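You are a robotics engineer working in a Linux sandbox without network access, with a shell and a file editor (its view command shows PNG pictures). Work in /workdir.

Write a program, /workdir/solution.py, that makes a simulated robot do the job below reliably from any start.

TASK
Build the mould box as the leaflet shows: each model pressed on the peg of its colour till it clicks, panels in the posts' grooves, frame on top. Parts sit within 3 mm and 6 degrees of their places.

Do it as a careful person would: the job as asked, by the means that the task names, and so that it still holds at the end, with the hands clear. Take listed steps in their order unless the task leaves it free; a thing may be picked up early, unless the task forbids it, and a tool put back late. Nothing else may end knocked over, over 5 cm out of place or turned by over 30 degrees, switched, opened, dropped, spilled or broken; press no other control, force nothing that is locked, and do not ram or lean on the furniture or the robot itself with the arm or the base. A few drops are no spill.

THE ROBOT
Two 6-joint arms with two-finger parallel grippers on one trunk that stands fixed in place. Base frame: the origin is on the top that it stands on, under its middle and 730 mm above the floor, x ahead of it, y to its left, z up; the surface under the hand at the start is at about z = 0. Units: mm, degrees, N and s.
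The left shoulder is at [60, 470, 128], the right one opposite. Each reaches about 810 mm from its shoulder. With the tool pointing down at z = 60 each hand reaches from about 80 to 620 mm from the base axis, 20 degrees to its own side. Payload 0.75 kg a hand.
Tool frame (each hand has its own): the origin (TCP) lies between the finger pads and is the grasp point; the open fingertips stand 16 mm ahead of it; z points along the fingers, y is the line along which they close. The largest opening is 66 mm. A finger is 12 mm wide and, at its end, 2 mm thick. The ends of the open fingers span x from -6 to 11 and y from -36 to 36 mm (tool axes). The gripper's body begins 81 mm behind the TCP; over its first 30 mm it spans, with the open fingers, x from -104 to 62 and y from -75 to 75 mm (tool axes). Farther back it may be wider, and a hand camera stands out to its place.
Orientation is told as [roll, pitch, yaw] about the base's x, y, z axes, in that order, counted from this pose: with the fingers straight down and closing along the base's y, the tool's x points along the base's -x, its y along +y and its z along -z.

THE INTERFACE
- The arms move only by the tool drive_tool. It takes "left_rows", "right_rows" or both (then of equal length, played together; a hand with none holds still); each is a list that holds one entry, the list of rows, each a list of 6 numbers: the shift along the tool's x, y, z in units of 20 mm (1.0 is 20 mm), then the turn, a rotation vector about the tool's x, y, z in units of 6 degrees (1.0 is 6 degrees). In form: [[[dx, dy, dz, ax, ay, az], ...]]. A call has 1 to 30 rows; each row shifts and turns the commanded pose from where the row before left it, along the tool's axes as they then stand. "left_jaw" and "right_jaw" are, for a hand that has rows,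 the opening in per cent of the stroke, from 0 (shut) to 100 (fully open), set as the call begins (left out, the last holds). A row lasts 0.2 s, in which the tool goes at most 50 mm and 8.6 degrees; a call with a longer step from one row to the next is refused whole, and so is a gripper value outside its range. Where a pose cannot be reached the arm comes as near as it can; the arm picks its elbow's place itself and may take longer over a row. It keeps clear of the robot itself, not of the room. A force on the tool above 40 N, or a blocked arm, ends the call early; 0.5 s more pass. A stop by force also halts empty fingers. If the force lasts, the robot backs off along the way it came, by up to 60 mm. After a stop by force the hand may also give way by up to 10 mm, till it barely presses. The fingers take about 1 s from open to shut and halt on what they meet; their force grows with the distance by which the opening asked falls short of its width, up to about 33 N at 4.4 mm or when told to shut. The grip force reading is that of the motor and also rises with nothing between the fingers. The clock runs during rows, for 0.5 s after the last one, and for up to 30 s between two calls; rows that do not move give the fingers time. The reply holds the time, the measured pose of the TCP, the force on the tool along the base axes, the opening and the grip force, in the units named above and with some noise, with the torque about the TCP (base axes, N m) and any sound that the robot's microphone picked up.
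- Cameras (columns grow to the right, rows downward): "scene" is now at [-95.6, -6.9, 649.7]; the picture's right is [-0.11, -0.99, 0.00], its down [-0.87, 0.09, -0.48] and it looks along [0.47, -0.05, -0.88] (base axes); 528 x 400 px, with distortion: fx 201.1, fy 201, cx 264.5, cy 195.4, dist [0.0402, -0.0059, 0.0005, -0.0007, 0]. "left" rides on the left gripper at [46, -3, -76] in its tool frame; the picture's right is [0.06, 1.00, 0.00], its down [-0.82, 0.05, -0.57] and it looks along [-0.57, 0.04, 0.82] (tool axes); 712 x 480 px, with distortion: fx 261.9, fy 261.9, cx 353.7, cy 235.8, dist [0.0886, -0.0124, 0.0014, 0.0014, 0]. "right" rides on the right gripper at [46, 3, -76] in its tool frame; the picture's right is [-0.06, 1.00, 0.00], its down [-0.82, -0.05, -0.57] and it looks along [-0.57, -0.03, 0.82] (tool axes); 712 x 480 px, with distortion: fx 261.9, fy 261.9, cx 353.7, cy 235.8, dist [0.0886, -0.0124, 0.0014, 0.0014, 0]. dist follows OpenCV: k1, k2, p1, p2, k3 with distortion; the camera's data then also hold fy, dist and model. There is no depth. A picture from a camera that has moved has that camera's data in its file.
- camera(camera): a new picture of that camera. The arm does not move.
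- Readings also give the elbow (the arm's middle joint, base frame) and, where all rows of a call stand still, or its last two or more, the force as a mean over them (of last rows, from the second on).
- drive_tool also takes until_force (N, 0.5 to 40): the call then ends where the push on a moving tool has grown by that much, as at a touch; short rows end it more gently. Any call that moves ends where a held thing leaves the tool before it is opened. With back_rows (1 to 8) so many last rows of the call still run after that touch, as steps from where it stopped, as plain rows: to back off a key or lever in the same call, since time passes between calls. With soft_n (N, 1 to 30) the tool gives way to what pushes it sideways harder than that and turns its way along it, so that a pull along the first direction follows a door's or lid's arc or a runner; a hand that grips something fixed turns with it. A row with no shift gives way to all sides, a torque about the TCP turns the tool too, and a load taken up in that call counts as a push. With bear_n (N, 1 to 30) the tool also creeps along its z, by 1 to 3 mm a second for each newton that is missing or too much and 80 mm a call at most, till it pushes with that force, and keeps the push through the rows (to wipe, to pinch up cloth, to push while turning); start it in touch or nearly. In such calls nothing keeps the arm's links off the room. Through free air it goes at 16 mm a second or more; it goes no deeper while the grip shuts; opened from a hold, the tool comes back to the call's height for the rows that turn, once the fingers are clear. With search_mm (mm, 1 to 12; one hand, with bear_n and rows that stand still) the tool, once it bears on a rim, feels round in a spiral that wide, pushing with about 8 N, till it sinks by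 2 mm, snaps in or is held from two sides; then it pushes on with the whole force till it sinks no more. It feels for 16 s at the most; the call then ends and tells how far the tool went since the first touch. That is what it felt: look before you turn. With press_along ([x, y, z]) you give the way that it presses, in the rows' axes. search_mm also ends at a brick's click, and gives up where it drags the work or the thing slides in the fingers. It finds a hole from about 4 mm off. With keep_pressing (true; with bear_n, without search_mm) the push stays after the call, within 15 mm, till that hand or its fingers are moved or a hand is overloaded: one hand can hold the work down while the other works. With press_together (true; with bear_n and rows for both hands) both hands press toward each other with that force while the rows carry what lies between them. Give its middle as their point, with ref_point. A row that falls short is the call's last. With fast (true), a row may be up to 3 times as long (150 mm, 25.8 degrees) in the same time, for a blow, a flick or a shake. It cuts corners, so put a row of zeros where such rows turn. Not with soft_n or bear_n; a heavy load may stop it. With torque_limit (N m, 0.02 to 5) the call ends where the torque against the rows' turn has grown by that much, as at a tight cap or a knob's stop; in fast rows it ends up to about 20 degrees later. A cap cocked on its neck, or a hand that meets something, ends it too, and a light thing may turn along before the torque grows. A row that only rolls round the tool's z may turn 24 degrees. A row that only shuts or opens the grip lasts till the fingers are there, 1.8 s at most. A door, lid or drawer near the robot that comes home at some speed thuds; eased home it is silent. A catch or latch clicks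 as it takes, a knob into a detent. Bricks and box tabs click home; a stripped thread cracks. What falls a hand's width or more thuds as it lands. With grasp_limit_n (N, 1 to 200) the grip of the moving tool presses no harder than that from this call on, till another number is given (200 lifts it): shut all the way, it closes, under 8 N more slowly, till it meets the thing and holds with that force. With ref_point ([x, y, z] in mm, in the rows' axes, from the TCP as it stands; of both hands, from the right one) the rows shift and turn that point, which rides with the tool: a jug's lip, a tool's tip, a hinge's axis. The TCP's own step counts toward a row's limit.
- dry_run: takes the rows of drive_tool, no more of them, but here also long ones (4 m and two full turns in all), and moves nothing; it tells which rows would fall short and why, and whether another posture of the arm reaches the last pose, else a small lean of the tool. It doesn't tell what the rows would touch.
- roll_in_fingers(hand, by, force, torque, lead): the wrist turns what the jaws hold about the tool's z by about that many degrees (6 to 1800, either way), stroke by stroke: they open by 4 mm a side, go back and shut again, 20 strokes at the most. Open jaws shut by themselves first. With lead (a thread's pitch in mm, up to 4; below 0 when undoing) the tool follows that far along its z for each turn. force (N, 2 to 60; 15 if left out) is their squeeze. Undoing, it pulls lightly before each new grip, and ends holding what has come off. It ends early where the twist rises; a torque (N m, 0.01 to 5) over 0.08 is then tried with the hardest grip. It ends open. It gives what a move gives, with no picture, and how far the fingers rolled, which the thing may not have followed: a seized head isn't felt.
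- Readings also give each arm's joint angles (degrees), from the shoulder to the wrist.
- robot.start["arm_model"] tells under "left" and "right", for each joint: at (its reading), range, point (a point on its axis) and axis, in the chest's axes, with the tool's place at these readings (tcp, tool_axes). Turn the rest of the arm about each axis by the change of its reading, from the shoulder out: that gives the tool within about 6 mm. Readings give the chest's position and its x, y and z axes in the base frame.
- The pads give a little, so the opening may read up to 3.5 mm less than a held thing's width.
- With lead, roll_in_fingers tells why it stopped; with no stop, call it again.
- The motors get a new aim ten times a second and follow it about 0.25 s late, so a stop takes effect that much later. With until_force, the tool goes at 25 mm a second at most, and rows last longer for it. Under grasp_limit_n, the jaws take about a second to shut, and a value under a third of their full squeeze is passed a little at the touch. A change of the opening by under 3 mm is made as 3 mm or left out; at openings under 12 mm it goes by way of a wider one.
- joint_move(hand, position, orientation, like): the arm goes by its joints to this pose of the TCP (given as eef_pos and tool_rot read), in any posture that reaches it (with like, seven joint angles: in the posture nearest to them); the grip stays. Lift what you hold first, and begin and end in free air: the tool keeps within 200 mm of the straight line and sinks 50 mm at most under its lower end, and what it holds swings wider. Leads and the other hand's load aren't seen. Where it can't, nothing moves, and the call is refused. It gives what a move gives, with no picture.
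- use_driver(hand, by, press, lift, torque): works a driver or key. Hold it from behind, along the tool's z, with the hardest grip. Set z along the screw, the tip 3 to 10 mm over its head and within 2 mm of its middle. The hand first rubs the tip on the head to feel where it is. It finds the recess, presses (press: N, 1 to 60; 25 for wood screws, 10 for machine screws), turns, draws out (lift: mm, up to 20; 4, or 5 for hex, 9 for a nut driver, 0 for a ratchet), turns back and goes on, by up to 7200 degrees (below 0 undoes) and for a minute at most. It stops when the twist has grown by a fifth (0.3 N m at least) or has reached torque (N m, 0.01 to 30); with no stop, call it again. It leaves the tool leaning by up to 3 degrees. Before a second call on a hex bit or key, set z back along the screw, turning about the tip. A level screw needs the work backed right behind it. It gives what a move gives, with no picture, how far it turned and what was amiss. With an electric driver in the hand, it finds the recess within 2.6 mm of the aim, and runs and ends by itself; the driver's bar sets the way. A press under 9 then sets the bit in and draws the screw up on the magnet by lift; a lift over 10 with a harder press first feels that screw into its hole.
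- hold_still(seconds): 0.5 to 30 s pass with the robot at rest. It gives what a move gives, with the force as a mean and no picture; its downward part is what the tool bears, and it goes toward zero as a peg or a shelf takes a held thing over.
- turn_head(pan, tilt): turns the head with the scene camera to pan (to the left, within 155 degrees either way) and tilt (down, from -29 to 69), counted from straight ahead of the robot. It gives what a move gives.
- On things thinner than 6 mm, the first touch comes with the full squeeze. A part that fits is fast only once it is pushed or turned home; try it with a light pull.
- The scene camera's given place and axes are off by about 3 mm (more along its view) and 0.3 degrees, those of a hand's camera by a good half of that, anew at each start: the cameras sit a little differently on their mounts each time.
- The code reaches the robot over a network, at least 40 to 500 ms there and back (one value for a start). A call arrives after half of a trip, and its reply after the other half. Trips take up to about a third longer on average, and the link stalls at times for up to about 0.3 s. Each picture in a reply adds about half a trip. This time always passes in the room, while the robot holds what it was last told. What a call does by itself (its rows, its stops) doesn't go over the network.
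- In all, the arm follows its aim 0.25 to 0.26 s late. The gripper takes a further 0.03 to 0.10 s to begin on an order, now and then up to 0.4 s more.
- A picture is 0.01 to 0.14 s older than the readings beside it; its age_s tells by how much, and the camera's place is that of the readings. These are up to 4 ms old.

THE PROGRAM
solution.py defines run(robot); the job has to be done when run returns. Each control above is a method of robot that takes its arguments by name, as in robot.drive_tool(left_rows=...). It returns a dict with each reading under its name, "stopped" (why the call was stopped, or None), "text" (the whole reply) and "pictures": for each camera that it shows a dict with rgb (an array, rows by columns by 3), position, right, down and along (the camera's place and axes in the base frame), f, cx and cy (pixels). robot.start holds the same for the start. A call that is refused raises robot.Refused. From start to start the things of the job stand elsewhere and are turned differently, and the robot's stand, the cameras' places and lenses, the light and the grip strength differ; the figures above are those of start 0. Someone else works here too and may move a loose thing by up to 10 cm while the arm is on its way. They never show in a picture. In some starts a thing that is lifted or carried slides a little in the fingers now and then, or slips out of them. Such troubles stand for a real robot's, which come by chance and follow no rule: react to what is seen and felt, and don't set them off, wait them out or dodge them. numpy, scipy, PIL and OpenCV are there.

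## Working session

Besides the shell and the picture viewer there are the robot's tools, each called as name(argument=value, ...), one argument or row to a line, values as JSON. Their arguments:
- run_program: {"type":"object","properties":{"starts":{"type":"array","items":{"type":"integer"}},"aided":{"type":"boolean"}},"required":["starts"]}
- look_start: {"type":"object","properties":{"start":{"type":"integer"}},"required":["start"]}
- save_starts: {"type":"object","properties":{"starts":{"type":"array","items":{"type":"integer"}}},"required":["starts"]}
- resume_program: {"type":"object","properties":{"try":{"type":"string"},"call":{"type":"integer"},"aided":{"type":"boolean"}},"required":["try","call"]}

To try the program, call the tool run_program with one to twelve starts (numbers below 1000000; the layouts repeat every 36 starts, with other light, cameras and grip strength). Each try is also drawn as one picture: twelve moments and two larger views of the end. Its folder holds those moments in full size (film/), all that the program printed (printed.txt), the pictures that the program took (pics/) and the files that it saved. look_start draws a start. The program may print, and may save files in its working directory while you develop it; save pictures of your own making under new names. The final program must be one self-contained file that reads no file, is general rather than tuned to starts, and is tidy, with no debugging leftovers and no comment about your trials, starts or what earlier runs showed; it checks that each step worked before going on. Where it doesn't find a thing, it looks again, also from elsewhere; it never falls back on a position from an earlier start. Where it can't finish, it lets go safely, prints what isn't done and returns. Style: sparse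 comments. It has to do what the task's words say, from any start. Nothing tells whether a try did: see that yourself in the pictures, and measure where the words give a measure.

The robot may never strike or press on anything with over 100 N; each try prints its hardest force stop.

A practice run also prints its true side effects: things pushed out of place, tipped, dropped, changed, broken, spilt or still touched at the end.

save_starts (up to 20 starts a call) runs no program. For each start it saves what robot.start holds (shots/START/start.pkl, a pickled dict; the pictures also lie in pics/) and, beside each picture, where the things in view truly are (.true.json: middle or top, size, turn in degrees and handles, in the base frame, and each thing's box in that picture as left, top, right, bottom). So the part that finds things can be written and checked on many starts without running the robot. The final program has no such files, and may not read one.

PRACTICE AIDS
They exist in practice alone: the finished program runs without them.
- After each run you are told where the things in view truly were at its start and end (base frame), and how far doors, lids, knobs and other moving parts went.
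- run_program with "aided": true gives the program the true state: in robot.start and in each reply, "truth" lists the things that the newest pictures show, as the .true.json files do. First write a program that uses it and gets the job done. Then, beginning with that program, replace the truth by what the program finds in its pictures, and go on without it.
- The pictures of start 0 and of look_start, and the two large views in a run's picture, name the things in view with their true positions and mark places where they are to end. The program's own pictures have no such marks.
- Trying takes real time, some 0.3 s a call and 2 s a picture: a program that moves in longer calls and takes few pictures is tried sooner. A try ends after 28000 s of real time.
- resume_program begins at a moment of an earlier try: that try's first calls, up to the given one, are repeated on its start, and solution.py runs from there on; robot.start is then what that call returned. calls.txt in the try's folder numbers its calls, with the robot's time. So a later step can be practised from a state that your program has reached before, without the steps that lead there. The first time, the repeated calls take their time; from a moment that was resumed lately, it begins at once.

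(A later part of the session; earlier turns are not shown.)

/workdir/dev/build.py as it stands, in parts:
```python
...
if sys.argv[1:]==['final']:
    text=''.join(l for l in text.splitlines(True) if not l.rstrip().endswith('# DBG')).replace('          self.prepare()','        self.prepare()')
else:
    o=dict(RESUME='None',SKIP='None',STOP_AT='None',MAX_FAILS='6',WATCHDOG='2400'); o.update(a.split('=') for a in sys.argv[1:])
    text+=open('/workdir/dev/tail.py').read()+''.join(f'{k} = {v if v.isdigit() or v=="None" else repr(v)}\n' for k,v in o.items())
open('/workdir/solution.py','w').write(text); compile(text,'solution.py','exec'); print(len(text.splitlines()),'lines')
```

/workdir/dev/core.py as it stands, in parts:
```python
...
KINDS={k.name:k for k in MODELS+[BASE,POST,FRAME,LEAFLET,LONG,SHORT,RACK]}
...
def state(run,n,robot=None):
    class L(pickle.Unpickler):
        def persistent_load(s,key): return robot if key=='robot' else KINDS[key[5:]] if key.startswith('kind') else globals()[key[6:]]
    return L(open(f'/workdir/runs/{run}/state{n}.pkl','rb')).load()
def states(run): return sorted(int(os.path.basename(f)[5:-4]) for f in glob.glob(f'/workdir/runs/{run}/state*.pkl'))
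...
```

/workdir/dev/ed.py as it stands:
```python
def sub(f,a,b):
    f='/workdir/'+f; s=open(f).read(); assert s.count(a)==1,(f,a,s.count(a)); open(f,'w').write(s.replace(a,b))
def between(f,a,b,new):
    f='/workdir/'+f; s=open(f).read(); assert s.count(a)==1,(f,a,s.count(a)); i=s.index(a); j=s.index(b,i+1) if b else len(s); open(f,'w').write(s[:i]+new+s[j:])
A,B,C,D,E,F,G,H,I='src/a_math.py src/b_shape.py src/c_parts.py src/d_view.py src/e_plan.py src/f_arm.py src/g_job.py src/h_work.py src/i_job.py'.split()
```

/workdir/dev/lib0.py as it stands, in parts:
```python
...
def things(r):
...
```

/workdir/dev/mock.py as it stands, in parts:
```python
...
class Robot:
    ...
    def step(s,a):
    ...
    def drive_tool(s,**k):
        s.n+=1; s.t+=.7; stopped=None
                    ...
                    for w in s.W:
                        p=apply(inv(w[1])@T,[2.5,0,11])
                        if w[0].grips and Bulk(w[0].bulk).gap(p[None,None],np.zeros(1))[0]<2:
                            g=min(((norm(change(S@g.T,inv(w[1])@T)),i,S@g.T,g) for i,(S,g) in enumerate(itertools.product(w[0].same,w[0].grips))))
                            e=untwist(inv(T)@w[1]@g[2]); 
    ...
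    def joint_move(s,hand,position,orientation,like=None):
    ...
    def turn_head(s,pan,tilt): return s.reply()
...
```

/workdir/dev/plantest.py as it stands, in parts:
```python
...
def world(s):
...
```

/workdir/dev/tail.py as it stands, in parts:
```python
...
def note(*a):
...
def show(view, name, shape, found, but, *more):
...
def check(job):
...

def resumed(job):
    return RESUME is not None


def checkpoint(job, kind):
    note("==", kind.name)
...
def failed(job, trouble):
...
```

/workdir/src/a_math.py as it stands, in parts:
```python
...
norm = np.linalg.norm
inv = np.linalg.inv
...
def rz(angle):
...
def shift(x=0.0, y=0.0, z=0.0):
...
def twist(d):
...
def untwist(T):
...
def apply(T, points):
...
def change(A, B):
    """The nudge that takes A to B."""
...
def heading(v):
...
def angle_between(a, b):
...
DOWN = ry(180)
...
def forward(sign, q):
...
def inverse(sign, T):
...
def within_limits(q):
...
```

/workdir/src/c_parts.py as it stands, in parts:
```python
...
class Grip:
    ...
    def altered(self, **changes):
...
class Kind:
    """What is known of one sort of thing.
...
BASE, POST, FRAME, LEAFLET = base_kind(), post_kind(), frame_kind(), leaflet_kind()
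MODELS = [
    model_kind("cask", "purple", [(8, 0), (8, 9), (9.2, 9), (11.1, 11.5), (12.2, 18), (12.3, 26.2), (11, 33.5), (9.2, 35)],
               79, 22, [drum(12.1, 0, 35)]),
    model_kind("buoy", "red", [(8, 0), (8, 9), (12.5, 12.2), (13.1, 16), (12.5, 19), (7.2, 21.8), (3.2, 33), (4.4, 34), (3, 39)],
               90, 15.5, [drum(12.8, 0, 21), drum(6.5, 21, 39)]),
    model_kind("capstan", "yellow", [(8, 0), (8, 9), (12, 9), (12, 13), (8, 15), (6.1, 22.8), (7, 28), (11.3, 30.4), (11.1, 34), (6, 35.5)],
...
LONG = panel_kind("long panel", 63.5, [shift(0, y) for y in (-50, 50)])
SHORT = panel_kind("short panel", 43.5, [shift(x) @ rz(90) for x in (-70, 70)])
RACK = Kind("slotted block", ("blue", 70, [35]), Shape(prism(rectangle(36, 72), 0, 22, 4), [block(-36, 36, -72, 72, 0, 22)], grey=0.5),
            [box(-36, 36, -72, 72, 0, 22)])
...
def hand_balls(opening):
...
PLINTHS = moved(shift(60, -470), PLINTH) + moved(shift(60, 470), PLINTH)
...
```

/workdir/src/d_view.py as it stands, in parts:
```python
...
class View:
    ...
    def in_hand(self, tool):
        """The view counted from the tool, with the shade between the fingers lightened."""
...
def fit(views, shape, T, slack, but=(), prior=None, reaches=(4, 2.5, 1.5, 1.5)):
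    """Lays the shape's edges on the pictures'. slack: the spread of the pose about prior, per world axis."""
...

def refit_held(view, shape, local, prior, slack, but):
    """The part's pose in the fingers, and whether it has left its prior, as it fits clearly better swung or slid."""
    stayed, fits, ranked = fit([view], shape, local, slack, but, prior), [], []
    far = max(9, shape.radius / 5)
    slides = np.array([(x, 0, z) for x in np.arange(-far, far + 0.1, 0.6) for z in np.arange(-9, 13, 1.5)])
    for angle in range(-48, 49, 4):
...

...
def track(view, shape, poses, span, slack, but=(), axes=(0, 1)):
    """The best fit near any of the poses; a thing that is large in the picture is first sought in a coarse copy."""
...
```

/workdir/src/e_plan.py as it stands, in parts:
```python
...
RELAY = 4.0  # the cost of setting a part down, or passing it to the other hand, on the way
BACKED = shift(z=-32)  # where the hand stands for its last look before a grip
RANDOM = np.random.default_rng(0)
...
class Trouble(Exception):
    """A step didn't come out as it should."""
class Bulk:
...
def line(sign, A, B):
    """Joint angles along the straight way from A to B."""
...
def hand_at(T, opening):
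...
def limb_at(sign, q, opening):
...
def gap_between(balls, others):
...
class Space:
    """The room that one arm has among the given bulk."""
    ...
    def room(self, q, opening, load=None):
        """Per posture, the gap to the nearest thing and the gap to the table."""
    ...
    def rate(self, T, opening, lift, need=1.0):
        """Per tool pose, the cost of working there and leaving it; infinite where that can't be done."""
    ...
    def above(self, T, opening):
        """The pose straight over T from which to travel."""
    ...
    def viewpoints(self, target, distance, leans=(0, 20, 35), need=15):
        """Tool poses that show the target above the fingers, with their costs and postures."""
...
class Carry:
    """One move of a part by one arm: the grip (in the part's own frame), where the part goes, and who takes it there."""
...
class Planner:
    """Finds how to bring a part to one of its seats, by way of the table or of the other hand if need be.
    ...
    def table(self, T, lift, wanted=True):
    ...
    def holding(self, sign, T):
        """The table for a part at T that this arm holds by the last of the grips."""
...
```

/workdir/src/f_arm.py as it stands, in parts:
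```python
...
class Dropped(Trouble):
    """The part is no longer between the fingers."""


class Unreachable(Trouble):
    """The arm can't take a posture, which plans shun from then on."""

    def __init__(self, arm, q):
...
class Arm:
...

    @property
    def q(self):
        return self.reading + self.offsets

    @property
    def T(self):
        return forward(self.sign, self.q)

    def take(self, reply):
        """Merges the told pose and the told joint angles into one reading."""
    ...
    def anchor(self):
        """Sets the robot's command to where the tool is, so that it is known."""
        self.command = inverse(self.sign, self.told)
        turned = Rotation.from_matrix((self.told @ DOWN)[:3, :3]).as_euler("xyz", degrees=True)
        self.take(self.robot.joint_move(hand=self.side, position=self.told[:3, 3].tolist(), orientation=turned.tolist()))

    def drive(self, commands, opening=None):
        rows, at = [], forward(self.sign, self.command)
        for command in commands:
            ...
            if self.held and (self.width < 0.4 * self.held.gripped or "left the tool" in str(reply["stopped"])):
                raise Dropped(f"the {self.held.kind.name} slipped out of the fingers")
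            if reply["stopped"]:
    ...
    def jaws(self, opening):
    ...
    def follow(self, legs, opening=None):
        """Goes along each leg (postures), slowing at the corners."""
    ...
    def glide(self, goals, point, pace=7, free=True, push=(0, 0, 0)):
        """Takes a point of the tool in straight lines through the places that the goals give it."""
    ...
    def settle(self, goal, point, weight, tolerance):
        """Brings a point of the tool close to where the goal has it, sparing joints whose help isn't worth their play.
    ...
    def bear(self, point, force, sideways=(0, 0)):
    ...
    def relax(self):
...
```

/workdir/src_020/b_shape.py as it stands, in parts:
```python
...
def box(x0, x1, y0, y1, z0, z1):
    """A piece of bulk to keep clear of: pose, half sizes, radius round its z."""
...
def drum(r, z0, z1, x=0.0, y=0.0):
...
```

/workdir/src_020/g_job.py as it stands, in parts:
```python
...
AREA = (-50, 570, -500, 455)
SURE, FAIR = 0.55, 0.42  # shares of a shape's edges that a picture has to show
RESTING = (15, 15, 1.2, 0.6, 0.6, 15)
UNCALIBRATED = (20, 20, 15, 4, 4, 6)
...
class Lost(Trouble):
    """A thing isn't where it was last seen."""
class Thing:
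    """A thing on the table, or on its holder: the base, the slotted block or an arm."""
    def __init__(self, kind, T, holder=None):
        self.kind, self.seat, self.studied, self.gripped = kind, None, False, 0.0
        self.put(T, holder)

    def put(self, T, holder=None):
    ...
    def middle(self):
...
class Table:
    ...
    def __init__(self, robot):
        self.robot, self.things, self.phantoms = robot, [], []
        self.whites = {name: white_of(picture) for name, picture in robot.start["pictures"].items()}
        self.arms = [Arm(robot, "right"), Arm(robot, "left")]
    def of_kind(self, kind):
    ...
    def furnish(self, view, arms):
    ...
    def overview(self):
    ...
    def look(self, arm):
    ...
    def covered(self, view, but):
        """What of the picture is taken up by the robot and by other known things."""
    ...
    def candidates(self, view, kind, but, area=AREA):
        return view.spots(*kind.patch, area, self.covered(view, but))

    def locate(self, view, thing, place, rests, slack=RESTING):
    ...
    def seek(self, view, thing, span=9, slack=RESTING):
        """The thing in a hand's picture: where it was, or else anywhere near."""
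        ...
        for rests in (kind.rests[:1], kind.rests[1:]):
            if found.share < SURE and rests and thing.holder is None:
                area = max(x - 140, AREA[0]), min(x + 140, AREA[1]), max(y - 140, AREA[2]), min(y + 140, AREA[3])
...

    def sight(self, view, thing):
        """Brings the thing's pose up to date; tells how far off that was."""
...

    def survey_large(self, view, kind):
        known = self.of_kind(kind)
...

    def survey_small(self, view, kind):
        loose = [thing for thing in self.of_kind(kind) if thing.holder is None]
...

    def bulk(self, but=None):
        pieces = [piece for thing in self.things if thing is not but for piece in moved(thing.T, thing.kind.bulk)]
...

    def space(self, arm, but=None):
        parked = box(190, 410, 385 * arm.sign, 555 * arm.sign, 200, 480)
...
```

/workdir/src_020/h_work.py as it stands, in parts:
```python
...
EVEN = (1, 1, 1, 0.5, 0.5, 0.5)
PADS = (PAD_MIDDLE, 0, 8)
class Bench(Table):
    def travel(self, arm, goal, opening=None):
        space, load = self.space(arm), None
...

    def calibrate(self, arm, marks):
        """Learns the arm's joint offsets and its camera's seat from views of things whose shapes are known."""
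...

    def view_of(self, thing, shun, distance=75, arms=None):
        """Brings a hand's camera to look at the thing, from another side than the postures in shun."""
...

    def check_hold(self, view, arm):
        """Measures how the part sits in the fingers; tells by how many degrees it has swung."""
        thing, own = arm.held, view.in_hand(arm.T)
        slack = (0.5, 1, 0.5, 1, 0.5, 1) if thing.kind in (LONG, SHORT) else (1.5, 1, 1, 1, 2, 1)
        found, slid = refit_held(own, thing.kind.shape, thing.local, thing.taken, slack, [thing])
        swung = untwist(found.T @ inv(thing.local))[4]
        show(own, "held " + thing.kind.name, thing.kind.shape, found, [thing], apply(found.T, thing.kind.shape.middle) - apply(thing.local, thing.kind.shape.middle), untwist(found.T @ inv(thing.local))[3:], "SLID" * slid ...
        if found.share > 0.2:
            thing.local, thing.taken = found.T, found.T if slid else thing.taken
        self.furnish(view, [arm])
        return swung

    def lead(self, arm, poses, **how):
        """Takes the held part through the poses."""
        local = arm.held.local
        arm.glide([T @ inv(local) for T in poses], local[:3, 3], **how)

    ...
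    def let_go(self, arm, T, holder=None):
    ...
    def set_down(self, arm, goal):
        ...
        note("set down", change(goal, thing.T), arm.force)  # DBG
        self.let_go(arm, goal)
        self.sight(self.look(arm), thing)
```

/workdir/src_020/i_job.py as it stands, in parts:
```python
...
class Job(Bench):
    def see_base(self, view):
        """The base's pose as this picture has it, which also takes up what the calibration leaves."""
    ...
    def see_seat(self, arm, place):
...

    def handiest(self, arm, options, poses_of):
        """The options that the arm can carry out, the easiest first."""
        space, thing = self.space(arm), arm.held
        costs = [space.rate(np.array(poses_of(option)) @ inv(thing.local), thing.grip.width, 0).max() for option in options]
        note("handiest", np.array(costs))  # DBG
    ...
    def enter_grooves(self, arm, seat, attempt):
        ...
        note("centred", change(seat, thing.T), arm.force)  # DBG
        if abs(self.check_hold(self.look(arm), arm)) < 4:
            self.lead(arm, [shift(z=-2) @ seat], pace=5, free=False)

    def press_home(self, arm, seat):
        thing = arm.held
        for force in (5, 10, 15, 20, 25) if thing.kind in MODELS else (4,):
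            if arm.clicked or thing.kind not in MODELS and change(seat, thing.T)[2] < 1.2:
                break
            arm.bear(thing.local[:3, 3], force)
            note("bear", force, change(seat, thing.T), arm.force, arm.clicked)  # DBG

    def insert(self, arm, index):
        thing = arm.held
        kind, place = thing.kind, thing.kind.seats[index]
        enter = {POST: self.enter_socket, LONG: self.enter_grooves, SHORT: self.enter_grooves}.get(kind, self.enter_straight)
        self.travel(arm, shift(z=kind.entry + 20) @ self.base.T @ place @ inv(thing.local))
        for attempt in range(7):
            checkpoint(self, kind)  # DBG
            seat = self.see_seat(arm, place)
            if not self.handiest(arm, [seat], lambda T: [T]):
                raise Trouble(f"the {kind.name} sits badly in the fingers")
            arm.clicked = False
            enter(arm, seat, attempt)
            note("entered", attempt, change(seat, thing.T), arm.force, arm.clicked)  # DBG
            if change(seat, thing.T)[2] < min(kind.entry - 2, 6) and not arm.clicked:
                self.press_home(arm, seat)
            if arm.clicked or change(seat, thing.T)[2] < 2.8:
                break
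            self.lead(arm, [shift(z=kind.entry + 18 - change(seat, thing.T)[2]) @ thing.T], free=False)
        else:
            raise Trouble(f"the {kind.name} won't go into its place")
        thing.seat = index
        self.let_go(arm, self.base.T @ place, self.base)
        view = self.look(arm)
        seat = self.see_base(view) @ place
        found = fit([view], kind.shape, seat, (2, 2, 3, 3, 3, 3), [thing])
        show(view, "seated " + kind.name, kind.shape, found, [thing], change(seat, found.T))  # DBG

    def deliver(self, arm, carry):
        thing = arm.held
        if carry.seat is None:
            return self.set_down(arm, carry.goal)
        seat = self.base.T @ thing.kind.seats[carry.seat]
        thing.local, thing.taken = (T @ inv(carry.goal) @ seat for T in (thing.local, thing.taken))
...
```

```bash
cd /workdir && cat > dev/e3.py <<'E'
from ed import *
sub(D,'''def refit_held(view, shape, local, prior, slack, but):''','''def refit_held(view, shape, local, prior, slack, but, far):''')
sub(D,"    far = max(9, shape.radius / 5)\n","")
# ---- table
sub(G,'''SURE, FAIR = 0.55, 0.42  # shares of a shape's edges that a picture has to show
''','''FAIR = 0.42  # the least share of a shape's edges that a picture has to show
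QUARTERS = rz([0, 90, 180, 270])
''')
sub(G,'''        self.kind, self.seat, self.studied, self.gripped = kind, None, False, 0.0
''','''        self.kind, self.seat, self.studied, self.share, self.votes = kind, None, False, 1.0, np.zeros(4)
        self.grip, self.gripped, self.taken, self.regrip, self.doubted = None, 0.0, None, False, False
''')
sub(G,'''    @property
    def base(self):
        return self.of_kind(BASE)[0]
''','''    def the(self, kind):
        if not self.of_kind(kind):
            raise Lost(f"no {kind.name} is in sight")
        return self.of_kind(kind)[0]

    @property
    def base(self):
        return self.the(BASE)

    def missing(self):
        return [kind for kind in [BASE, RACK] + ORDER if len(self.of_kind(kind)) < max(len(kind.seats), 1)]

    def other(self, arm):
        return self.arms[arm is self.arms[0]]
''')
sub(G,'''        return view.spots(*kind.patch, area, self.covered(view, but))
''','''        """Where the kind's colour shows, best first; it counts for less at the table's rim, where other things lie."""
        spots = view.spots(*kind.patch, area, self.covered(view, but))
        return sorted(((score / (1 + (x > 520 or y > 400)), np.array([x, y])) for score, (x, y) in spots), key=lambda spot: -spot[0])
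''')
sub(G,"if found.share < SURE and rests","if found.share < kind.sure and rests")
between(G,'    def sight(self, view, thing):','    def survey_large(','''    def weigh_grooves(self, view, post, T):
        """Adds this view's word on which way the post's grooves face; tells whether that has turned it."""
        post.votes += [fit([view], POST.shape, T @ quarter, (1, 1, 1, 0.6, 0.6, 2), [post], reaches=(2.5, 1.5, 1.5)).evidence
                       for quarter in QUARTERS]
        note("votes", post.votes - post.votes.max())  # DBG
        best = post.votes.argmax()
        post.local, post.votes = post.local @ QUARTERS[best], np.roll(post.votes, -best)
        return best != 0

    def sight(self, view, thing):
        """Brings the thing's pose up to date; tells how far off that was."""
        holder, before = thing.holder, thing.T
        if holder:
            self.sight(view, holder)
            before = thing.T
            found = fit([view], thing.kind.shape, before, (1.5, 1.5, 0.7, 1, 1, 1), [thing])
            show(view, thing.kind.name, thing.kind.shape, found, [thing])  # DBG
            thing.put(found.T if found.share > FAIR else before, holder)
        else:
            found = self.seek(view, thing)
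            thing.put(found.T)
        if thing.kind is POST:
            thing.put(min(thing.T @ QUARTERS, key=lambda T: norm(change(before, T))), holder)
            thing.votes *= norm(change(before, thing.T)) < 10
            self.weigh_grooves(view, thing, thing.T)
        thing.studied, thing.share = True, found.share
        return change(before, thing.T)

''')
between(G,'    def survey_small(self, view, kind):','    def bulk(self','''    def survey_small(self, view, kind, least, loose=()):
        """Adds the likeliest places for parts that are missing, and forgets those of the loose that aren't there."""
        wanted = len(kind.seats) - len(self.of_kind(kind)) + len(loose)
        places = [place for score, place in self.candidates(view, kind, loose)
                  if score > least and all(norm(place - other) > 15 for other in self.phantoms)][:wanted]
        note("spots", kind.name, [(round(float(s), 2), p) for s, p in self.candidates(view, kind, loose)[:wanted + 2]])  # DBG
        for thing in loose:
            near = [place for place in places if norm(place - thing.middle[:2]) < 16]
            if near:
                places = [place for place in places if place is not near[0]]
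            else:
                self.things.remove(thing)
        self.things += [Thing(kind, shift(*place) @ kind.rests[0]) for place in places]

    def survey(self):
        view = self.overview()
        for kind in (LEAFLET, BASE, RACK, FRAME):
            self.survey_large(self.furnish(view, self.arms), kind)
        for kind in ORDER[:-1]:
            loose = [thing for thing in self.of_kind(kind) if thing.holder is None]
            self.survey_small(self.furnish(view, self.arms), kind, 0.07, loose)
        check(self)  # DBG

''')
between(G,'    def space(self, arm',None,'''    def space(self, arm, but=None, as_is=False):
        """The arm's room, with the other arm parked or else as it is."""
        other = self.other(arm)
        if as_is and not other.parked:
            beside = [drum(r, z - r, z + r, x, y) for x, y, z, r in limb_at(other.sign, other.q, other.span)]
        else:
            beside = [box(190, 410, 385 * arm.sign, 555 * arm.sign, 200, 480)]
        return Space(arm, self.bulk(but or arm.held) + beside)

    def free_spots(self, thing, rests):
        """Places to set the thing down, with a penalty for each."""
        kind = thing.kind
        cells = np.array([(x, y, 20.0) for x in range(90, 480, 40) for y in range(-320, 330, 40)])
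        gaps = Bulk(self.bulk(thing) + PLINTHS).gap(cells[:, None], norm(kind.shape.high[None, :2], axis=1))
        turned = [rz(a) @ rest for rest in rests for a in range(0, 180 if kind is FRAME else 360, 45)]
        aim = (thing.middle[:2] + self.base.middle[:2]) / 2
        spots = [(norm(cell[:2] - aim) / 300 + (40 - gap) / 30 + 0.3 * RANDOM.random(), shift(*cell[:2]) @ rest)
                 for cell, gap in zip(cells, gaps) if gap > 22 for rest in turned + [np.eye(4)] * (kind in MODELS)]
        return sorted(spots, key=lambda spot: spot[0])[:150]
''')
sub(C,'''RACK = Kind(''','''ORDER = MODELS + [POST, LONG, SHORT, FRAME]
RACK = Kind(''')
sub(F,'''    def take(self, reply):''','''    @property
    def span(self):
        """The fingers' opening, to the nearest millimetre."""
        return round(max(self.width, 0))

    def take(self, reply):''')
sub(F,'''        self.command = inverse(self.sign, self.told)
        turned = Rotation.from_matrix((self.told @ DOWN)[:3, :3]).as_euler("xyz", degrees=True)
        self.take(self.robot.joint_move(hand=self.side, position=self.told[:3, 3].tolist(), orientation=turned.tolist()))
''','''        turned = Rotation.from_matrix((self.told @ DOWN)[:3, :3]).as_euler("xyz", degrees=True)
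        reply = self.robot.joint_move(hand=self.side, position=self.told[:3, 3].tolist(), orientation=turned.tolist())
        self.command = inverse(self.sign, self.told)
        self.take(reply)
''')

# ---- bench
between(H,'    def travel(self','    def calibrate(','''    def travel(self, arm, goal, opening=None, descend=True):
        space, load = self.space(arm, as_is=True), None
        widest = max(arm.opening, opening or 0)
        if arm.held:
            points = np.vstack([arm.held.kind.shape.lines[:, :3], arm.held.kind.shape.corners])
            points = apply(arm.held.local, points[::len(points) // 60 + 1])
            load, widest = np.c_[points, np.full(len(points), 2.0)], arm.span
        up, over = space.above(arm.T, widest), space.above(goal, widest)
        route = space.route(inverse(arm.sign, up), inverse(arm.sign, over), widest, load)
        legs = [line(arm.sign, arm.T, up), route] + [line(arm.sign, over, goal)] * descend
        arm.parked = False
        if opening is not None and opening > arm.opening:
            arm.follow([legs.pop(0)])
        arm.follow(legs, opening)

    def park(self, arm):
        if not arm.parked:
            self.travel(arm, shift(300, -470 * arm.sign, 220) @ DOWN)
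            arm.parked = True

    def use(self, sign):
        arm = self.arms[sign < 0]
        self.park(self.other(arm))
        return arm

    def look_round(self):
        """Surveys the table with the arms out of the way; for what is missing, from other angles and with the hands' cameras."""
        for arm in sorted(self.arms, key=lambda arm: arm.held is not None):
            self.park(arm)
        for pan, tilt in ((0, 60), (-14, 52), (14, 67)):
            self.robot.turn_head(pan=pan, tilt=tilt)
            self.survey()
            if not self.missing():
                return
        for x, y in ((370, 200), (140, 200), (140, -200), (370, -200)):
            if self.missing() and not any(arm.held for arm in self.arms):
                view = self.view_of(np.array([x, y, 0]), 200, [])
                for kind in self.missing():
                    if kind in (BASE, RACK, FRAME):
                        self.survey_large(view, kind)
                    else:
                        self.survey_small(view, kind, 0.15)
        if self.missing():
            self.phantoms.clear()

''')
between(H,'    def view_of(self','    def check_hold(','''    def view_of(self, target, distance, shun):
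        """Brings an empty hand's camera to look at the target, from another side than the postures in shun."""
        options = []
        for arm in (arm for arm in self.arms if not arm.held):
            for T, q in zip(*self.space(arm).viewpoints(target, distance, (0, 18, 34, 48))):
                cost = angle_between(T[:3, 2], (0, 0, -1)) / 14 + abs(q[5]) / 120 + abs(q - arm.q).max() / 200 + arm.parked
                cost += norm(target[:2] - (60, -470 * arm.sign)) / 150 + max(0, 1 - within_limits(q) / 15)
                options.append((cost + sum(4 * (norm(q - other) < 70) for other in shun), arm, T, q))
        if not options:
            raise Lost("no hand can get a view there")
        _, arm, T, q = min(options, key=lambda option: option[0])
        shun.append(q)
        self.travel(self.use(arm.sign), T, 66)
        return self.look(arm)

    def study(self, thing):
        """Finds the thing's exact pose; what doesn't look like it from two sides is forgotten."""
        shun = []
        for last in (False, True):
            try:
                self.sight(self.view_of(thing.middle, 75 + thing.kind.shape.radius, shun), thing)
            except Lost:
                continue
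            if last or thing.share >= thing.kind.sure:
                return
            thing.studied = False
        self.phantoms.append(thing.middle[:2])
        self.things.remove(thing)
        raise Lost(f"the {thing.kind.name} isn't where it seemed to be")

    def plan(self, thing):
        kind, arm, best = thing.kind, thing.holder, Carry(np.inf)
        spots = self.free_spots(thing, kind.rests[:1])
        seats = {i: self.base.T @ T for i, T in enumerate(kind.seats) if all(other.seat != i for other in self.of_kind(kind))}
        present = [thing.grip.altered(T=inv(thing.local))] if arm in self.arms else []
        for grips in (kind.grips, kind.grips + kind.makeshifts):
            if best.cost > 3 * RELAY:
                planner = Planner(kind, [self.space(each, thing) for each in self.arms], grips + present)
                source = planner.holding(arm.sign, thing.T) if present else planner.table(thing.T, 40)
                best = min(best, planner.plan(thing.T, source, seats, spots, thing.regrip), key=lambda carry: carry.cost)
                note("plan", kind.name, best.cost, *([best.sign, best.seat, best.goal[:3, 3], "lean", angle_between((thing.T @ best.hold)[:3, 2], (0, 0, -1)), angle_between((best.goal @ best.hold)[:3, 2], (0, 0, -1)), best.onward and angle_between((best.goal @ best.onward.hold)[:3, 2], (0, 0, -1))] if best.grip else []))  # DBG
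        if not np.isfinite(best.cost):
            raise Trouble(f"no way to bring the {kind.name} to its place")
        return best

    def grasp(self, arm, thing, carry, T):
        """Goes in from the backed pose and shuts the fingers on the part at T."""
        goal, grip = T @ carry.hold, carry.grip
        arm.glide([goal @ shift(z=-7)], PADS, pace=10)
        arm.settle(goal, PADS, EVEN, 0.9)
        if grip.on_table:
            arm.glide([shift(z=-3) @ goal], PADS, pace=2, free=False)
        arm.jaws(0)
        note("gripped", arm.width, grip.width, untwist(inv(goal) @ arm.T))  # DBG
        if abs(arm.width + 1.2 - grip.width) > 3.5:
            arm.jaws(grip.opening)
            arm.glide([arm.T @ BACKED], PADS, free=False)
            thing.studied = thing.holder is not None
            raise Trouble(f"the fingers missed the {thing.kind.name}")
        slid = untwist(inv(arm.T) @ goal) * [1, 0, 1, 0, 1, 0]
        thing.holder, thing.local, thing.gripped, thing.grip = arm, twist(slid) @ inv(carry.hold), arm.width, grip
        arm.held, thing.taken, thing.regrip, thing.doubted = thing, thing.local, False, False

    def pick(self, thing, carry):
        arm, before, kind = self.use(carry.sign), thing.T, thing.kind
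        self.travel(arm, before @ carry.hold @ BACKED, carry.grip.opening)
        view = self.look(arm)
        if norm(self.sight(view, thing)[:3]) < 5 and kind in MODELS:
            thing.put(fit([view], kind.shape, thing.T, (1, 1, 0.8, 0.6, 0.6, 2), [thing], before).T, thing.holder)
        off = change(before @ carry.hold, thing.T @ carry.hold)
        if max(norm(off[:3]), norm(off[3:])) > 12 or thing.share < kind.sure - 0.05 and not thing.doubted:
            thing.studied, thing.doubted = thing.holder is not None, True
            raise Trouble(f"the {kind.name} doesn't lie as it did")
        self.grasp(arm, thing, carry, thing.T)
        arm.glide([shift(z=24) @ arm.T], PADS, pace=6, free=not carry.grip.on_table)
        return arm

    def pass_over(self, giver, carry):
        """Passes the held part to the other hand in mid air."""
        thing, onward, taker = giver.held, carry.onward, self.other(giver)
        self.travel(self.use(giver.sign), carry.goal @ inv(thing.local))
        self.check_hold(self.look(giver), giver)
        opening = thing.grip.opening
        if gap_between(hand_at(giver.T, opening), hand_at(thing.T @ onward.hold, onward.grip.opening)) < 8:
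            raise Trouble(f"the {thing.kind.name} has slid in the fingers")
        self.travel(taker, thing.T @ onward.hold @ BACKED, onward.grip.opening)
        view = self.furnish(self.look(taker), self.arms).in_hand(taker.T)
        found = track(view, thing.kind.shape, [inv(taker.T) @ thing.T], 5, (2, 3, 2, 1.5, 1.5, 1.5), [thing])
        show(view, "offered", thing.kind.shape, found, [thing], change(inv(taker.T) @ thing.T, found.T))  # DBG
        self.grasp(taker, thing, onward, taker.T @ found.T if found.share > FAIR else thing.T)
        giver.held = None
        giver.jaws(opening)
        giver.glide([giver.T @ shift(z=-45)], PADS, free=False)

''')
between(H,'    def check_hold(','    def lead(','''    def check_hold(self, view, arm):
        """Measures how the part sits in the fingers; tells by how many degrees it has swung."""
        thing, own = arm.held, view.in_hand(arm.T)
        slack = (0.5, 1, 0.5, 1, 0.5, 1) if thing.kind in (LONG, SHORT) else (1.5, 1, 1, 1, 2, 1)
        found, slid = refit_held(own, thing.kind.shape, thing.local, thing.taken, slack, [thing], 20 if thing.kind is FRAME else 9)
        swung = untwist(found.T @ inv(thing.local))[4]
        show(own, "held " + thing.kind.name, thing.kind.shape, found, [thing], apply(found.T, thing.kind.shape.middle) - apply(thing.local, thing.kind.shape.middle), untwist(found.T @ inv(thing.local))[3:], "SLID" * slid)  # DBG
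        if found.share > 0.2:
            thing.local, thing.taken = found.T, found.T if slid else thing.taken
        self.furnish(view, [arm])
        if thing.kind is POST and self.weigh_grooves(view, thing, thing.T):
            thing.taken = thing.local
            raise Trouble("the post's grooves face another way than it seemed")
        return swung

''')
sub(H,'''        self.let_go(arm, goal)
        self.sight(self.look(arm), thing)
''','''        self.let_go(arm, goal)
        self.sight(self.look(arm), thing)

    def put_away(self, arm):
        """Sets the held part down on any free place."""
        thing = arm.held
        goals = np.array([spot @ same for _, spot in self.free_spots(thing, thing.kind.rests) for same in thing.kind.same])
        costs = self.space(self.use(arm.sign)).rate(goals @ inv(thing.local), thing.grip.opening, 40)
        if not np.isfinite(costs.min()):
            raise Trouble(f"no free place for the {thing.kind.name}")
        self.set_down(arm, goals[costs.argmin()])
''')

# ---- job
sub(I,'''        if abs(self.check_hold(self.look(arm), arm)) < 4:
''','''        if change(seat, thing.T)[2] < 40 and abs(self.check_hold(self.look(arm), arm)) < 4:
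''')
between(I,'    def press_home(',None,'''    def press_home(self, arm, seat):
        """Presses a model till it clicks, easing off what pushes it sideways; other parts only lightly."""
        thing, sideways = arm.held, np.zeros(2)
        for force in range(5, 36, 5) if thing.kind in MODELS else (4, 8):
            if arm.clicked or norm(arm.force) > 29 or thing.kind not in MODELS and change(seat, thing.T)[2] < force / 3.3:
                break
            arm.bear(thing.local[:3, 3], force, sideways)
            sideways += 0.35 * arm.force[:2] * (norm(arm.force[:2]) > 6)
            note("bear", force, change(seat, thing.T), arm.force, arm.clicked)  # DBG

    def is_home(self, arm, seat):
        off = change(seat, arm.held.T)
        return arm.clicked if arm.held.kind in MODELS else off[2] < 3.2 and norm(off[:2]) < 4 and norm(off[3:]) < 5

    def insert(self, arm, index):
        thing = arm.held
        kind, place = thing.kind, thing.kind.seats[index]
        enter = {POST: self.enter_socket, LONG: self.enter_grooves, SHORT: self.enter_grooves}.get(kind, self.enter_straight)
        self.use(arm.sign)
        if kind is POST or kind in MODELS:
            self.travel(arm, shift(z=kind.entry + 20) @ self.base.T @ place @ inv(thing.local), descend=False)
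            self.see_base(self.look(arm))
        self.travel(arm, shift(z=kind.entry + 20) @ self.base.T @ place @ inv(thing.local))
        for attempt in range(6):
            checkpoint(self, kind)  # DBG
            seat = self.see_seat(arm, place)
            if not self.handiest(arm, [self.base.T @ place], lambda T: [T], -2):
                thing.regrip = True
                raise Trouble(f"the {kind.name} sits badly in the fingers")
            arm.clicked = False
            enter(arm, seat, attempt)
            note("entered", attempt, change(seat, thing.T), arm.force, arm.clicked)  # DBG
            if change(seat, thing.T)[2] < min(kind.entry - 2, 6):
                self.press_home(arm, seat)
            if self.is_home(arm, seat):
                thing.seat = index
                self.let_go(arm, self.base.T @ place, self.base)
                return self.check_seated(self.look(arm), thing)
            arm.relax()
            self.lead(arm, [shift(z=kind.entry + 18 - change(seat, thing.T)[2]) @ thing.T], free=False)
        thing.regrip = True
        raise Trouble(f"the {kind.name} won't go into its place")

    def seen_seated(self, view, thing):
        """Whether the picture shows the part in its seat, and its fit."""
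        seat = self.see_base(view) @ thing.kind.seats[thing.seat]
        found = fit([view], thing.kind.shape, seat, (2, 2, 3, 3, 3, 3), [thing])
        off = change(seat, found.T)
        show(view, "seated " + thing.kind.name, thing.kind.shape, found, [thing], off)  # DBG
        return found.share > 0.7 * thing.kind.sure and norm(off[:2]) < 3 and abs(off[2]) < 5 and norm(off[3:]) < 5, found

    def check_seated(self, view, thing):
        """A part that neither this view nor another shows in its seat has to be taken again."""
        kind, (good, found) = thing.kind, self.seen_seated(view, thing)
        if not good:
            view = self.view_of(thing.middle, 75 + kind.shape.radius, [arm.q for arm in self.arms])
            good, found = self.seen_seated(view, thing)
        if good and not (kind is POST and self.weigh_grooves(view, thing, found.T)):
            return
        thing.seat = None
        if found.share < FAIR:
            self.things.remove(thing)
            raise Lost(f"the {kind.name} isn't in its place")
        if not good:
            thing.put(found.T, self.base)
        raise Trouble(f"the {kind.name} isn't sitting right")

    def deliver(self, arm, carry):
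        thing = arm.held
        if carry.onward:
            self.pass_over(arm, carry)
        elif carry.seat is None:
            self.set_down(self.use(arm.sign), carry.goal)
        else:
            seat = self.base.T @ thing.kind.seats[carry.seat]
            thing.local, thing.taken = (T @ inv(carry.goal) @ seat for T in (thing.local, thing.taken))
            self.insert(arm, carry.seat)

    def advance(self, kind):
        """Takes one part of this kind a step nearer to its seat."""
        waiting = [thing for thing in self.of_kind(kind) if thing.seat is None]
        if not waiting:
            raise Lost(f"no {kind.name} is in sight")
        thing = max(waiting, key=lambda thing: (thing.holder in self.arms, thing.holder is self.base, -thing.setbacks // 3,
                                                thing.studied and not thing.holder, abs(thing.middle[1])))
        try:
            if thing.holder in self.arms:
                return self.deliver(thing.holder, self.plan(thing))
            if not thing.studied and not thing.holder:
                self.study(thing)
            carry = self.plan(thing)
            self.deliver(self.pick(thing, carry), carry)
        except Trouble:
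            thing.setbacks += 1
            raise

    def prepare(self):
        for arm, kind in zip(self.arms, (FRAME, RACK)):
            if not arm.calibrated:
                self.calibrate(arm, [self.base, self.the(kind)][::arm.sign])

    def undone(self):
        return [kind for kind in ORDER if sum(thing.seat is not None for thing in self.of_kind(kind)) < len(kind.seats)]

    def attempt(self, step, *arguments):
        """Runs a step, after a look round if something was lost; tells whether it went well."""
        try:
            if self.unsure:
                self.look_round()
                self.unsure = False
            step(*arguments)
            return True
        except (Trouble, self.robot.Refused) as trouble:
            print(trouble)
            failed(self, trouble)  # DBG
            self.unsure |= isinstance(trouble, (Lost, Dropped))
            if isinstance(trouble, Dropped):
                self.things.remove(trouble.arm.held)
                trouble.arm.held = None
            return False

    def build(self):
        if any(self.attempt(self.prepare) for _ in range(5)):
            for kind in ORDER:
                if kind.name.split()[0] in str(SKIP):  # DBG
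                    continue  # DBG
                for _ in range(9 + 4 * len(kind.seats)):
                    if kind in self.undone():
                        checkpoint(self, kind)  # DBG
                        self.attempt(self.advance, kind)
                if kind in self.undone():
                    break
        self.unsure = False
        for arm in self.arms:
            if arm.held and not any(arm.held is None or self.attempt(self.put_away, arm) for _ in range(2)):
                arm.held = None
                self.attempt(arm.jaws, 66)
        for arm in self.arms:
            any(self.attempt(self.park, arm) for _ in range(3))
        print("Not done: " + ", ".join(kind.name for kind in self.undone()) if self.undone() else "The mould box is built.")


def run(robot):
    Job(robot).build()
''')
sub(I,'''    def handiest(self, arm, options, poses_of):''','''    def handiest(self, arm, options, poses_of, need=1.0):''')
sub(I,"thing.grip.width, 0).max()","thing.grip.width, 0, need).max()")
sub(G,"        self.robot, self.things, self.phantoms = robot, [], []\n","        self.robot, self.things, self.phantoms, self.unsure = robot, [], [], True\n")
sub(G,"self.regrip, self.doubted = None, 0.0, None, False, False","self.regrip, self.doubted, self.setbacks = None, 0.0, None, False, False, 0")
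sub(F,'''    """The part is no longer between the fingers."""
''','''    """The part is no longer between the fingers."""

    def __init__(self, arm):
        super().__init__(f"the {arm.held.kind.name} slipped out of the fingers")
        self.arm = arm
''')
sub(F,'''raise Dropped(f"the {self.held.kind.name} slipped out of the fingers")''','''raise Dropped(self)''')
sub('dev/build.py',".replace('          self.prepare()','        self.prepare()')","")
sub('dev/tail.py','''def resumed(job):
    return RESUME is not None


''','')
sub('dev/mock.py',"w[0].same,w[0].grips)","w[0].same,w[0].grips+w[0].makeshifts)")
sub('dev/mock.py',"p=apply(inv(w[1])@T,[2.5,0,11])","p=apply(inv(w[1])@T,[2.5,0,13])")
E
cd dev && python3 e3.py && cd .. && python3 dev/build.py MAX_FAILS=8 WATCHDOG=540 && (timeout -s INT 550 python3 dev/mock.py 14 > /tmp/m14.txt 2>&1 & timeout -s INT 550 python3 dev/mock.py 3 > /tmp/m3.txt 2>&1; wait; tail -n 15 /tmp/m14.txt /tmp/m3.txt)
```

```text
1993 lines
==> /tmp/m14.txt <==
the short panel won't go into its place
The mould box is built.
calls 404 sim 977.4 real 126 cpu 125
post 0.1; post 0.2; post 0.7; post 0.1; short panel 0.1; short panel 0.0; long panel 0.1; long panel 0.0; frame 0.1; buoy 0.1; cask 0.2; capstan 0.3; 
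==> /tmp/m3.txt <==
no way to bring the cask to its place
no way to bring the cask to its place
no way to bring the cask to its place
no way to bring the cask to its place
no way to bring the cask to its place
no way to bring the cask to its place
no way to bring the cask to its place
no way to bring the cask to its place
stopped early
calls 47 sim 135.0 real 51 cpu 54
post 188.0; post 86.0; post 204.6; post 244.8; short panel 191.1; short panel 211.8; long panel 180.7; long panel 200.1; frame 269.0; buoy 240.3; cask 396.9; capstan 260.3; 
```

```bash
cd /workdir && grep -v '   \. ' /tmp/mock14/log.txt | grep -E "plan|offered|TROUBLE|gripped" | tail -32 | sed -e 's/  */ /g' | cut -c1-170; cat > dev/why.py <<'E'
from core import *
def why(job,th,n=6):
    kind=th.kind
    for arm in job.arms:
        sp=job.space(arm,th); G=kind.grips+kind.makeshifts; P=Planner(kind,[sp],G); T=(th.T@P.holds).reshape(-1,4,4)
        ok=(T[:,2,2]<-.45)&(abs(T[:,2,1])<.3); idx=np.flatnonzero(ok); T=T[ok]; out=[]
        for t,i in zip(T,idx):
            g=G[i//len(kind.same)]; q=inverse(sp.sign,np.stack([shift(z=h)@t for h in np.linspace(0,40,4)]+[t@BACKED]))
            spare=sp.spare(q).min(); gap,height=(v.min() for v in sp.room(q,g.opening)); b=hand_balls(g.opening)
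            ko=sp.keep_out.gap(apply(forward(sp.sign,q-sp.offsets),b[:,:3]),b[:,3]).min()
            out.append((min(spare,gap,height+10),f'{arm.side} grip {i//len(kind.same)} lean {angle_between(t[:3,2],(0,0,-1)):.0f} roll {np.degrees(np.arcsin(t[2,1])):.0f} spare {spare:.0f} gap {gap:.1f} keep {ko:.1f} h {height:.1f} {q[0].round()}'))
        for _,s in sorted(out,reverse=True)[:n]: print(s)
if __name__=='__main__':
    job=state(sys.argv[1],int(sys.argv[2])); th=job.of_kind(KINDS[sys.argv[3]])[0]; print(th.T); why(job,th)
    print([a.offsets for a in job.arms],[ (t.kind.name,t.middle.round()) for t in job.things if norm(t.middle-th.middle)<250])
E
sed -i "s#return L(open(f'/workdir/runs/{run}/state{n}.pkl','rb')).load()#return L(open((run if run[0]=='/' else '/workdir/runs/'+run)+f'/state{n}.pkl','rb')).load()#" dev/core.py; ls /tmp/mock3/state*; cd dev; python3 why.py /tmp/mock3 47 cask; ls ../runs/020_start3/state*
```

```text
 93 226.5 gripped 23.00 24.00 [-0.16 -0.02 -0.19 -0.01 -0.06 0.04]
 102 242.2 plan capstan 3.32 1 0 [360.92 12.23 16. ] lean 54.94 38.00 None
 108 254.7 gripped 23.00 24.00 [ 0. 0.1 0.13 0. 0.03 -0.02]
 126 292.5 plan post 0.00 -1 2 [310.99 43.82 6. ] lean 0.10 0.00 None
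 131 302.7 gripped 21 22 [ 0.08 -0.1 0.06 0.02 -0.03 0.08]
 148 339.2 plan post 0.23 -1 1 [411.15 43.68 6. ] lean 0.01 0.00 None
 153 349.2 gripped 21 22 [-0.2 0.11 -0.02 0. 0.01 0.04]
 170 391.3 plan post 3.06 -1 3 [310.97 -95.82 6. ] lean 15.03 15.00 None
 176 404.0 gripped 21 22 [-0.09 0.38 -0.53 -0.05 0.05 -0.01]
 193 445.9 plan post 0.01 1 0 [411.04 -96.21 6. ] lean 0.10 0.00 None
 200 464.3 gripped 21 22 [ 0.19 0.12 0.45 -0.05 -0.05 0.08]
 214 493.8 plan long panel 0.37 -1 1 [310.78 -26.53 16. ] lean 0.00 0.00 None
 221 512.6 gripped 4 5 [-0.01 0.03 0.05 -0.04 0.02 -0. ]
 236 550.6 plan long panel 1.32 -1 0 [411.04 -26.09 16. ] lean 29.95 30.00 None
 242 565.7 gripped 4 5 [-0.26 -0.01 -0.1 -0.04 -0.01 0.07]
 256 597.4 plan short panel 0.86 -1 1 [361.14 43.8 16. ] lean 0.19 0.00 None
 261 606.8 gripped 4 5 [ 0.15 0.13 -0.13 0.02 -0.01 -0.04]
 275 640.5 plan short panel 5.98 -1 None [239.59 65.52 228.45] lean 13.90 86.70 65.23
 280 651.1 gripped 4 5 [ 0.15 0.02 -0.23 -0. 0.01 -0.03]
 286 666.7 fit 95 offered 0.94 430 [20.75 0.1 21.9 ] [ 3.62 0.08 -1.88 -0.04 -0.06 -0.03]
 289 671.2 gripped 4 5 [-0.18 -0.03 0.13 0.01 0. 0.06]
 291 674.8 plan short panel 0.60 1 0 [360.75 -96. 68. ] lean 65.14 15.00 None
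 342 822.3 !! TROUBLE Trouble the short panel won't go into its place
 342 822.3 plan short panel 9.51 1 None [322.41 84.05 279.4 ] lean 13.97 82.96 70.42
 347 840.2 fit 109 offered 0.94 582 [-20.91 0.58 32.41] [-3.37 0.51 -0.58 -0.14 -0.44 -0.02]
 350 844.5 gripped 4 5 [ 0.05 0.02 -0.25 0.02 0.03 0.06]
 352 848.1 plan short panel 5.45 -1 None [322.41 84.05 279.4 ] lean 70.12 70.44 83.04
 357 861.6 fit 111 offered 0.96 466 [30.42 0.31 72.31] [-0.2 0.34 -1.4 0.08 0.07 -0.12]
 360 866.1 gripped 4 5 [-0.23 0.14 0.05 -0.05 -0. 0.06]
 362 869.7 plan short panel 0.60 1 0 [360.96 -95.95 16. ] lean 83.20 15.00 None
 385 935.6 plan frame 0.00 1 0 [360.78 -26.01 68. ] lean 0.00 0.00 None
 392 951.0 gripped 13 14 [-0.07 0.01 -0.18 -0.02 0. 0.01]
/tmp/mock3/state44.pkl
/tmp/mock3/state47.pkl
[[  -0.09   -0.84   -0.54  165.31]
 [   0.17   -0.54    0.82 -390.32]
 [  -0.98   -0.02    0.19    9.21]
 [   0.      0.      0.      1.  ]]
right grip 56 lean 31 roll 11 spare 28 gap -0.9 keep -0.9 h 0.9 [ 31.  -1. 144.   9.  67. -11.]
right grip 27 lean 31 roll 11 spare 28 gap -1.8 keep -1.8 h 0.1 [ 31.  -1. 144.   9.  67. -11.]
right grip 57 lean 31 roll -11 spare -3 gap -1.0 keep -1.0 h 1.0 [ 31.  -2. 145.   9.  68. 169.]
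right grip 28 lean 31 roll -11 spare -3 gap -1.9 keep -1.9 h 0.2 [ 31.  -2. 145.   9.  68. 169.]
right grip 57 lean 45 roll -11 spare -3 gap -1.7 keep -1.7 h 1.1 [ 33.  10. 137.   8.  78. 170.]
right grip 28 lean 45 roll -11 spare -3 gap -2.6 keep -2.6 h 0.3 [ 33.  10. 137.   8.  78. 170.]
left grip 9 lean 24 roll 16 spare -15 gap -11.2 keep 40.0 h -19.1 [ 89.  73.  11. -22.  86.  26.]
left grip 9 lean 23 roll -14 spare -15 gap -4.2 keep 40.0 h -15.5 [83. 73. 11.  3. 73. 31.]
left grip 9 lean 19 roll 1 spare -15 gap -10.1 keep 40.0 h -14.2 [ 86.  73.  11. -10.  80.  29.]
left grip 8 lean 31 roll -16 spare -15 gap -13.2 keep 40.0 h -14.2 [  90.   74.   11.  -26.   79. -152.]
left grip 8 lean 30 roll 14 spare -15 gap -3.5 keep 40.0 h -11.1 [  84.   74.   11.   -3.   65. -146.]
left grip 8 lean 27 roll -1 spare -15 gap 2.3 keep 40.0 h -9.2 [  87.   74.   11.  -15.   72. -149.]
[array([-0.21, -0.66, -1.06, -0.59,  0.74, -0.64]), array([ 2.  , -2.51,  0.39, -0.85, -0.66, -0.36])] [('cask', array([ 156., -376.,   13.])), ('buoy', array([ 130., -188.,   13.])), ('capstan', array([ 283., -278.,   12.]))]
../runs/020_start3/state43.pkl
../runs/020_start3/state51.pkl
../runs/020_start3/state56.pkl
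../runs/020_start3/state62.pkl
```

```bash
cd /workdir/dev && cat > t.py <<'E'
from plantest import *
out=[]
for s in range(36):
    for k,T,_ in world(s):
        if k.grips or k is RACK:
            m=apply(T,k.shape.middle)
            for y in (-470,470):
                d=m[:2]-(60,y)
                if norm(d)<215: out.append((round(norm(d)),s,k.name,m[:2].round(),round(heading(d))))
            if norm(m[:2])<110: out.append((round(norm(m[:2])),s,k.name,m[:2].round(),'mast'))
for o in sorted(out,key=lambda o:o[0]): print(*o)
E
python3 t.py; cat exp7.py | head -60
```

```text
83 22 capstan [ 81. -20.] mast
84 9 post [59. 60.] mast
86 5 post [27. 82.] mast
93 10 post [93. -4.] mast
96 15 post [ 94. -18.] mast
103 22 post [75. 70.] mast
105 27 post [103.  18.] mast
126 29 cask [ 118. -358.] 63
133 35 buoy [ 180. -413.] 25
134 3 cask [ 156. -376.] 44
142 17 buoy [  17. -335.] 108
143 24 post [134. 348.] -59
147 21 post [ 62. 323.] -89
153 22 post [177. 371.] -40
156 21 capstan [ 148. -341.] 56
156 23 post [181. 371.] -39
158 20 buoy [ 213. -431.] 14
160 28 post [ 61. 310.] -90
163 9 capstan [ 217. -425.] 16
163 13 capstan [  88. -309.] 80
170 19 post [106. 306.] -74
172 2 capstan [ 203. -374.] 34
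174 25 post [122. 307.] -69
175 2 post [159. 326.] -55
176 16 buoy [ 222. -401.] 23
177 27 buoy [  67. -293.] 88
180 2 buoy [ 149. -314.] 60
181 12 frame [ 236. -428.] 13
186 15 post [ 48. 284.] -94
187 27 capstan [ 224. -380.] 29
189 34 cask [ 249. -461.] 3
191 15 capstan [ 242. -413.] 17
192 15 post [220. 363.] -34
195 11 post [122. 285.] -71
197 31 post [154. 297.] -61
199 29 buoy [ 158. -297.] 60
200 4 post [105. 275.] -77
203 33 buoy [ 120. -276.] 73
204 30 frame [ 257. -416.] 15
206 9 buoy [ 207. -325.] 45
206 32 buoy [  19. -268.] 101
208 0 post [209. 325.] -44
208 28 post [159. 287.] -62
212 8 buoy [  88. -260.] 82
212 10 post [190. 302.] -52
214 0 capstan [ 175. -289.] 58
214 5 cask [ 145. -274.] 67
214 35 cask [ 218. -326.] 42


def run(robot):
    np.set_printoptions(precision=1, suppress=True)
    arm = Arm(robot, "right")
    home = np.array([30, -10, 105, 0, 70, 0.0])
    for j, v in enumerate((10, 7, 8, 14, 14, 16)):
        out = []
        for s in (-1, 1, -1, 1):
            e = np.eye(6)[j] * v * s
            start = home - 1.5 * e
            arm.follow([[arm.q, start]])
            qs = [arm.command + e * k for k in range(4)]
            rows = [(untwist(inv(forward(1, a)) @ forward(1, b)) / ROW).tolist() for a, b in zip(qs, qs[1:])]
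            reply = robot.drive_tool(right_rows=[rows], fast=True)
            arm.take(reply); arm.command = qs[-1]
            if reply["stopped"] or "reach" in reply["text"]:
                print(j, reply["text"][-200:]); arm.anchor(); continue
            a = arm.reading[j]
            arm.drive([arm.command] * 4)
            out.append((arm.reading[j] - a) * s / v)
        print(j, v, np.array(out) * 100)
```

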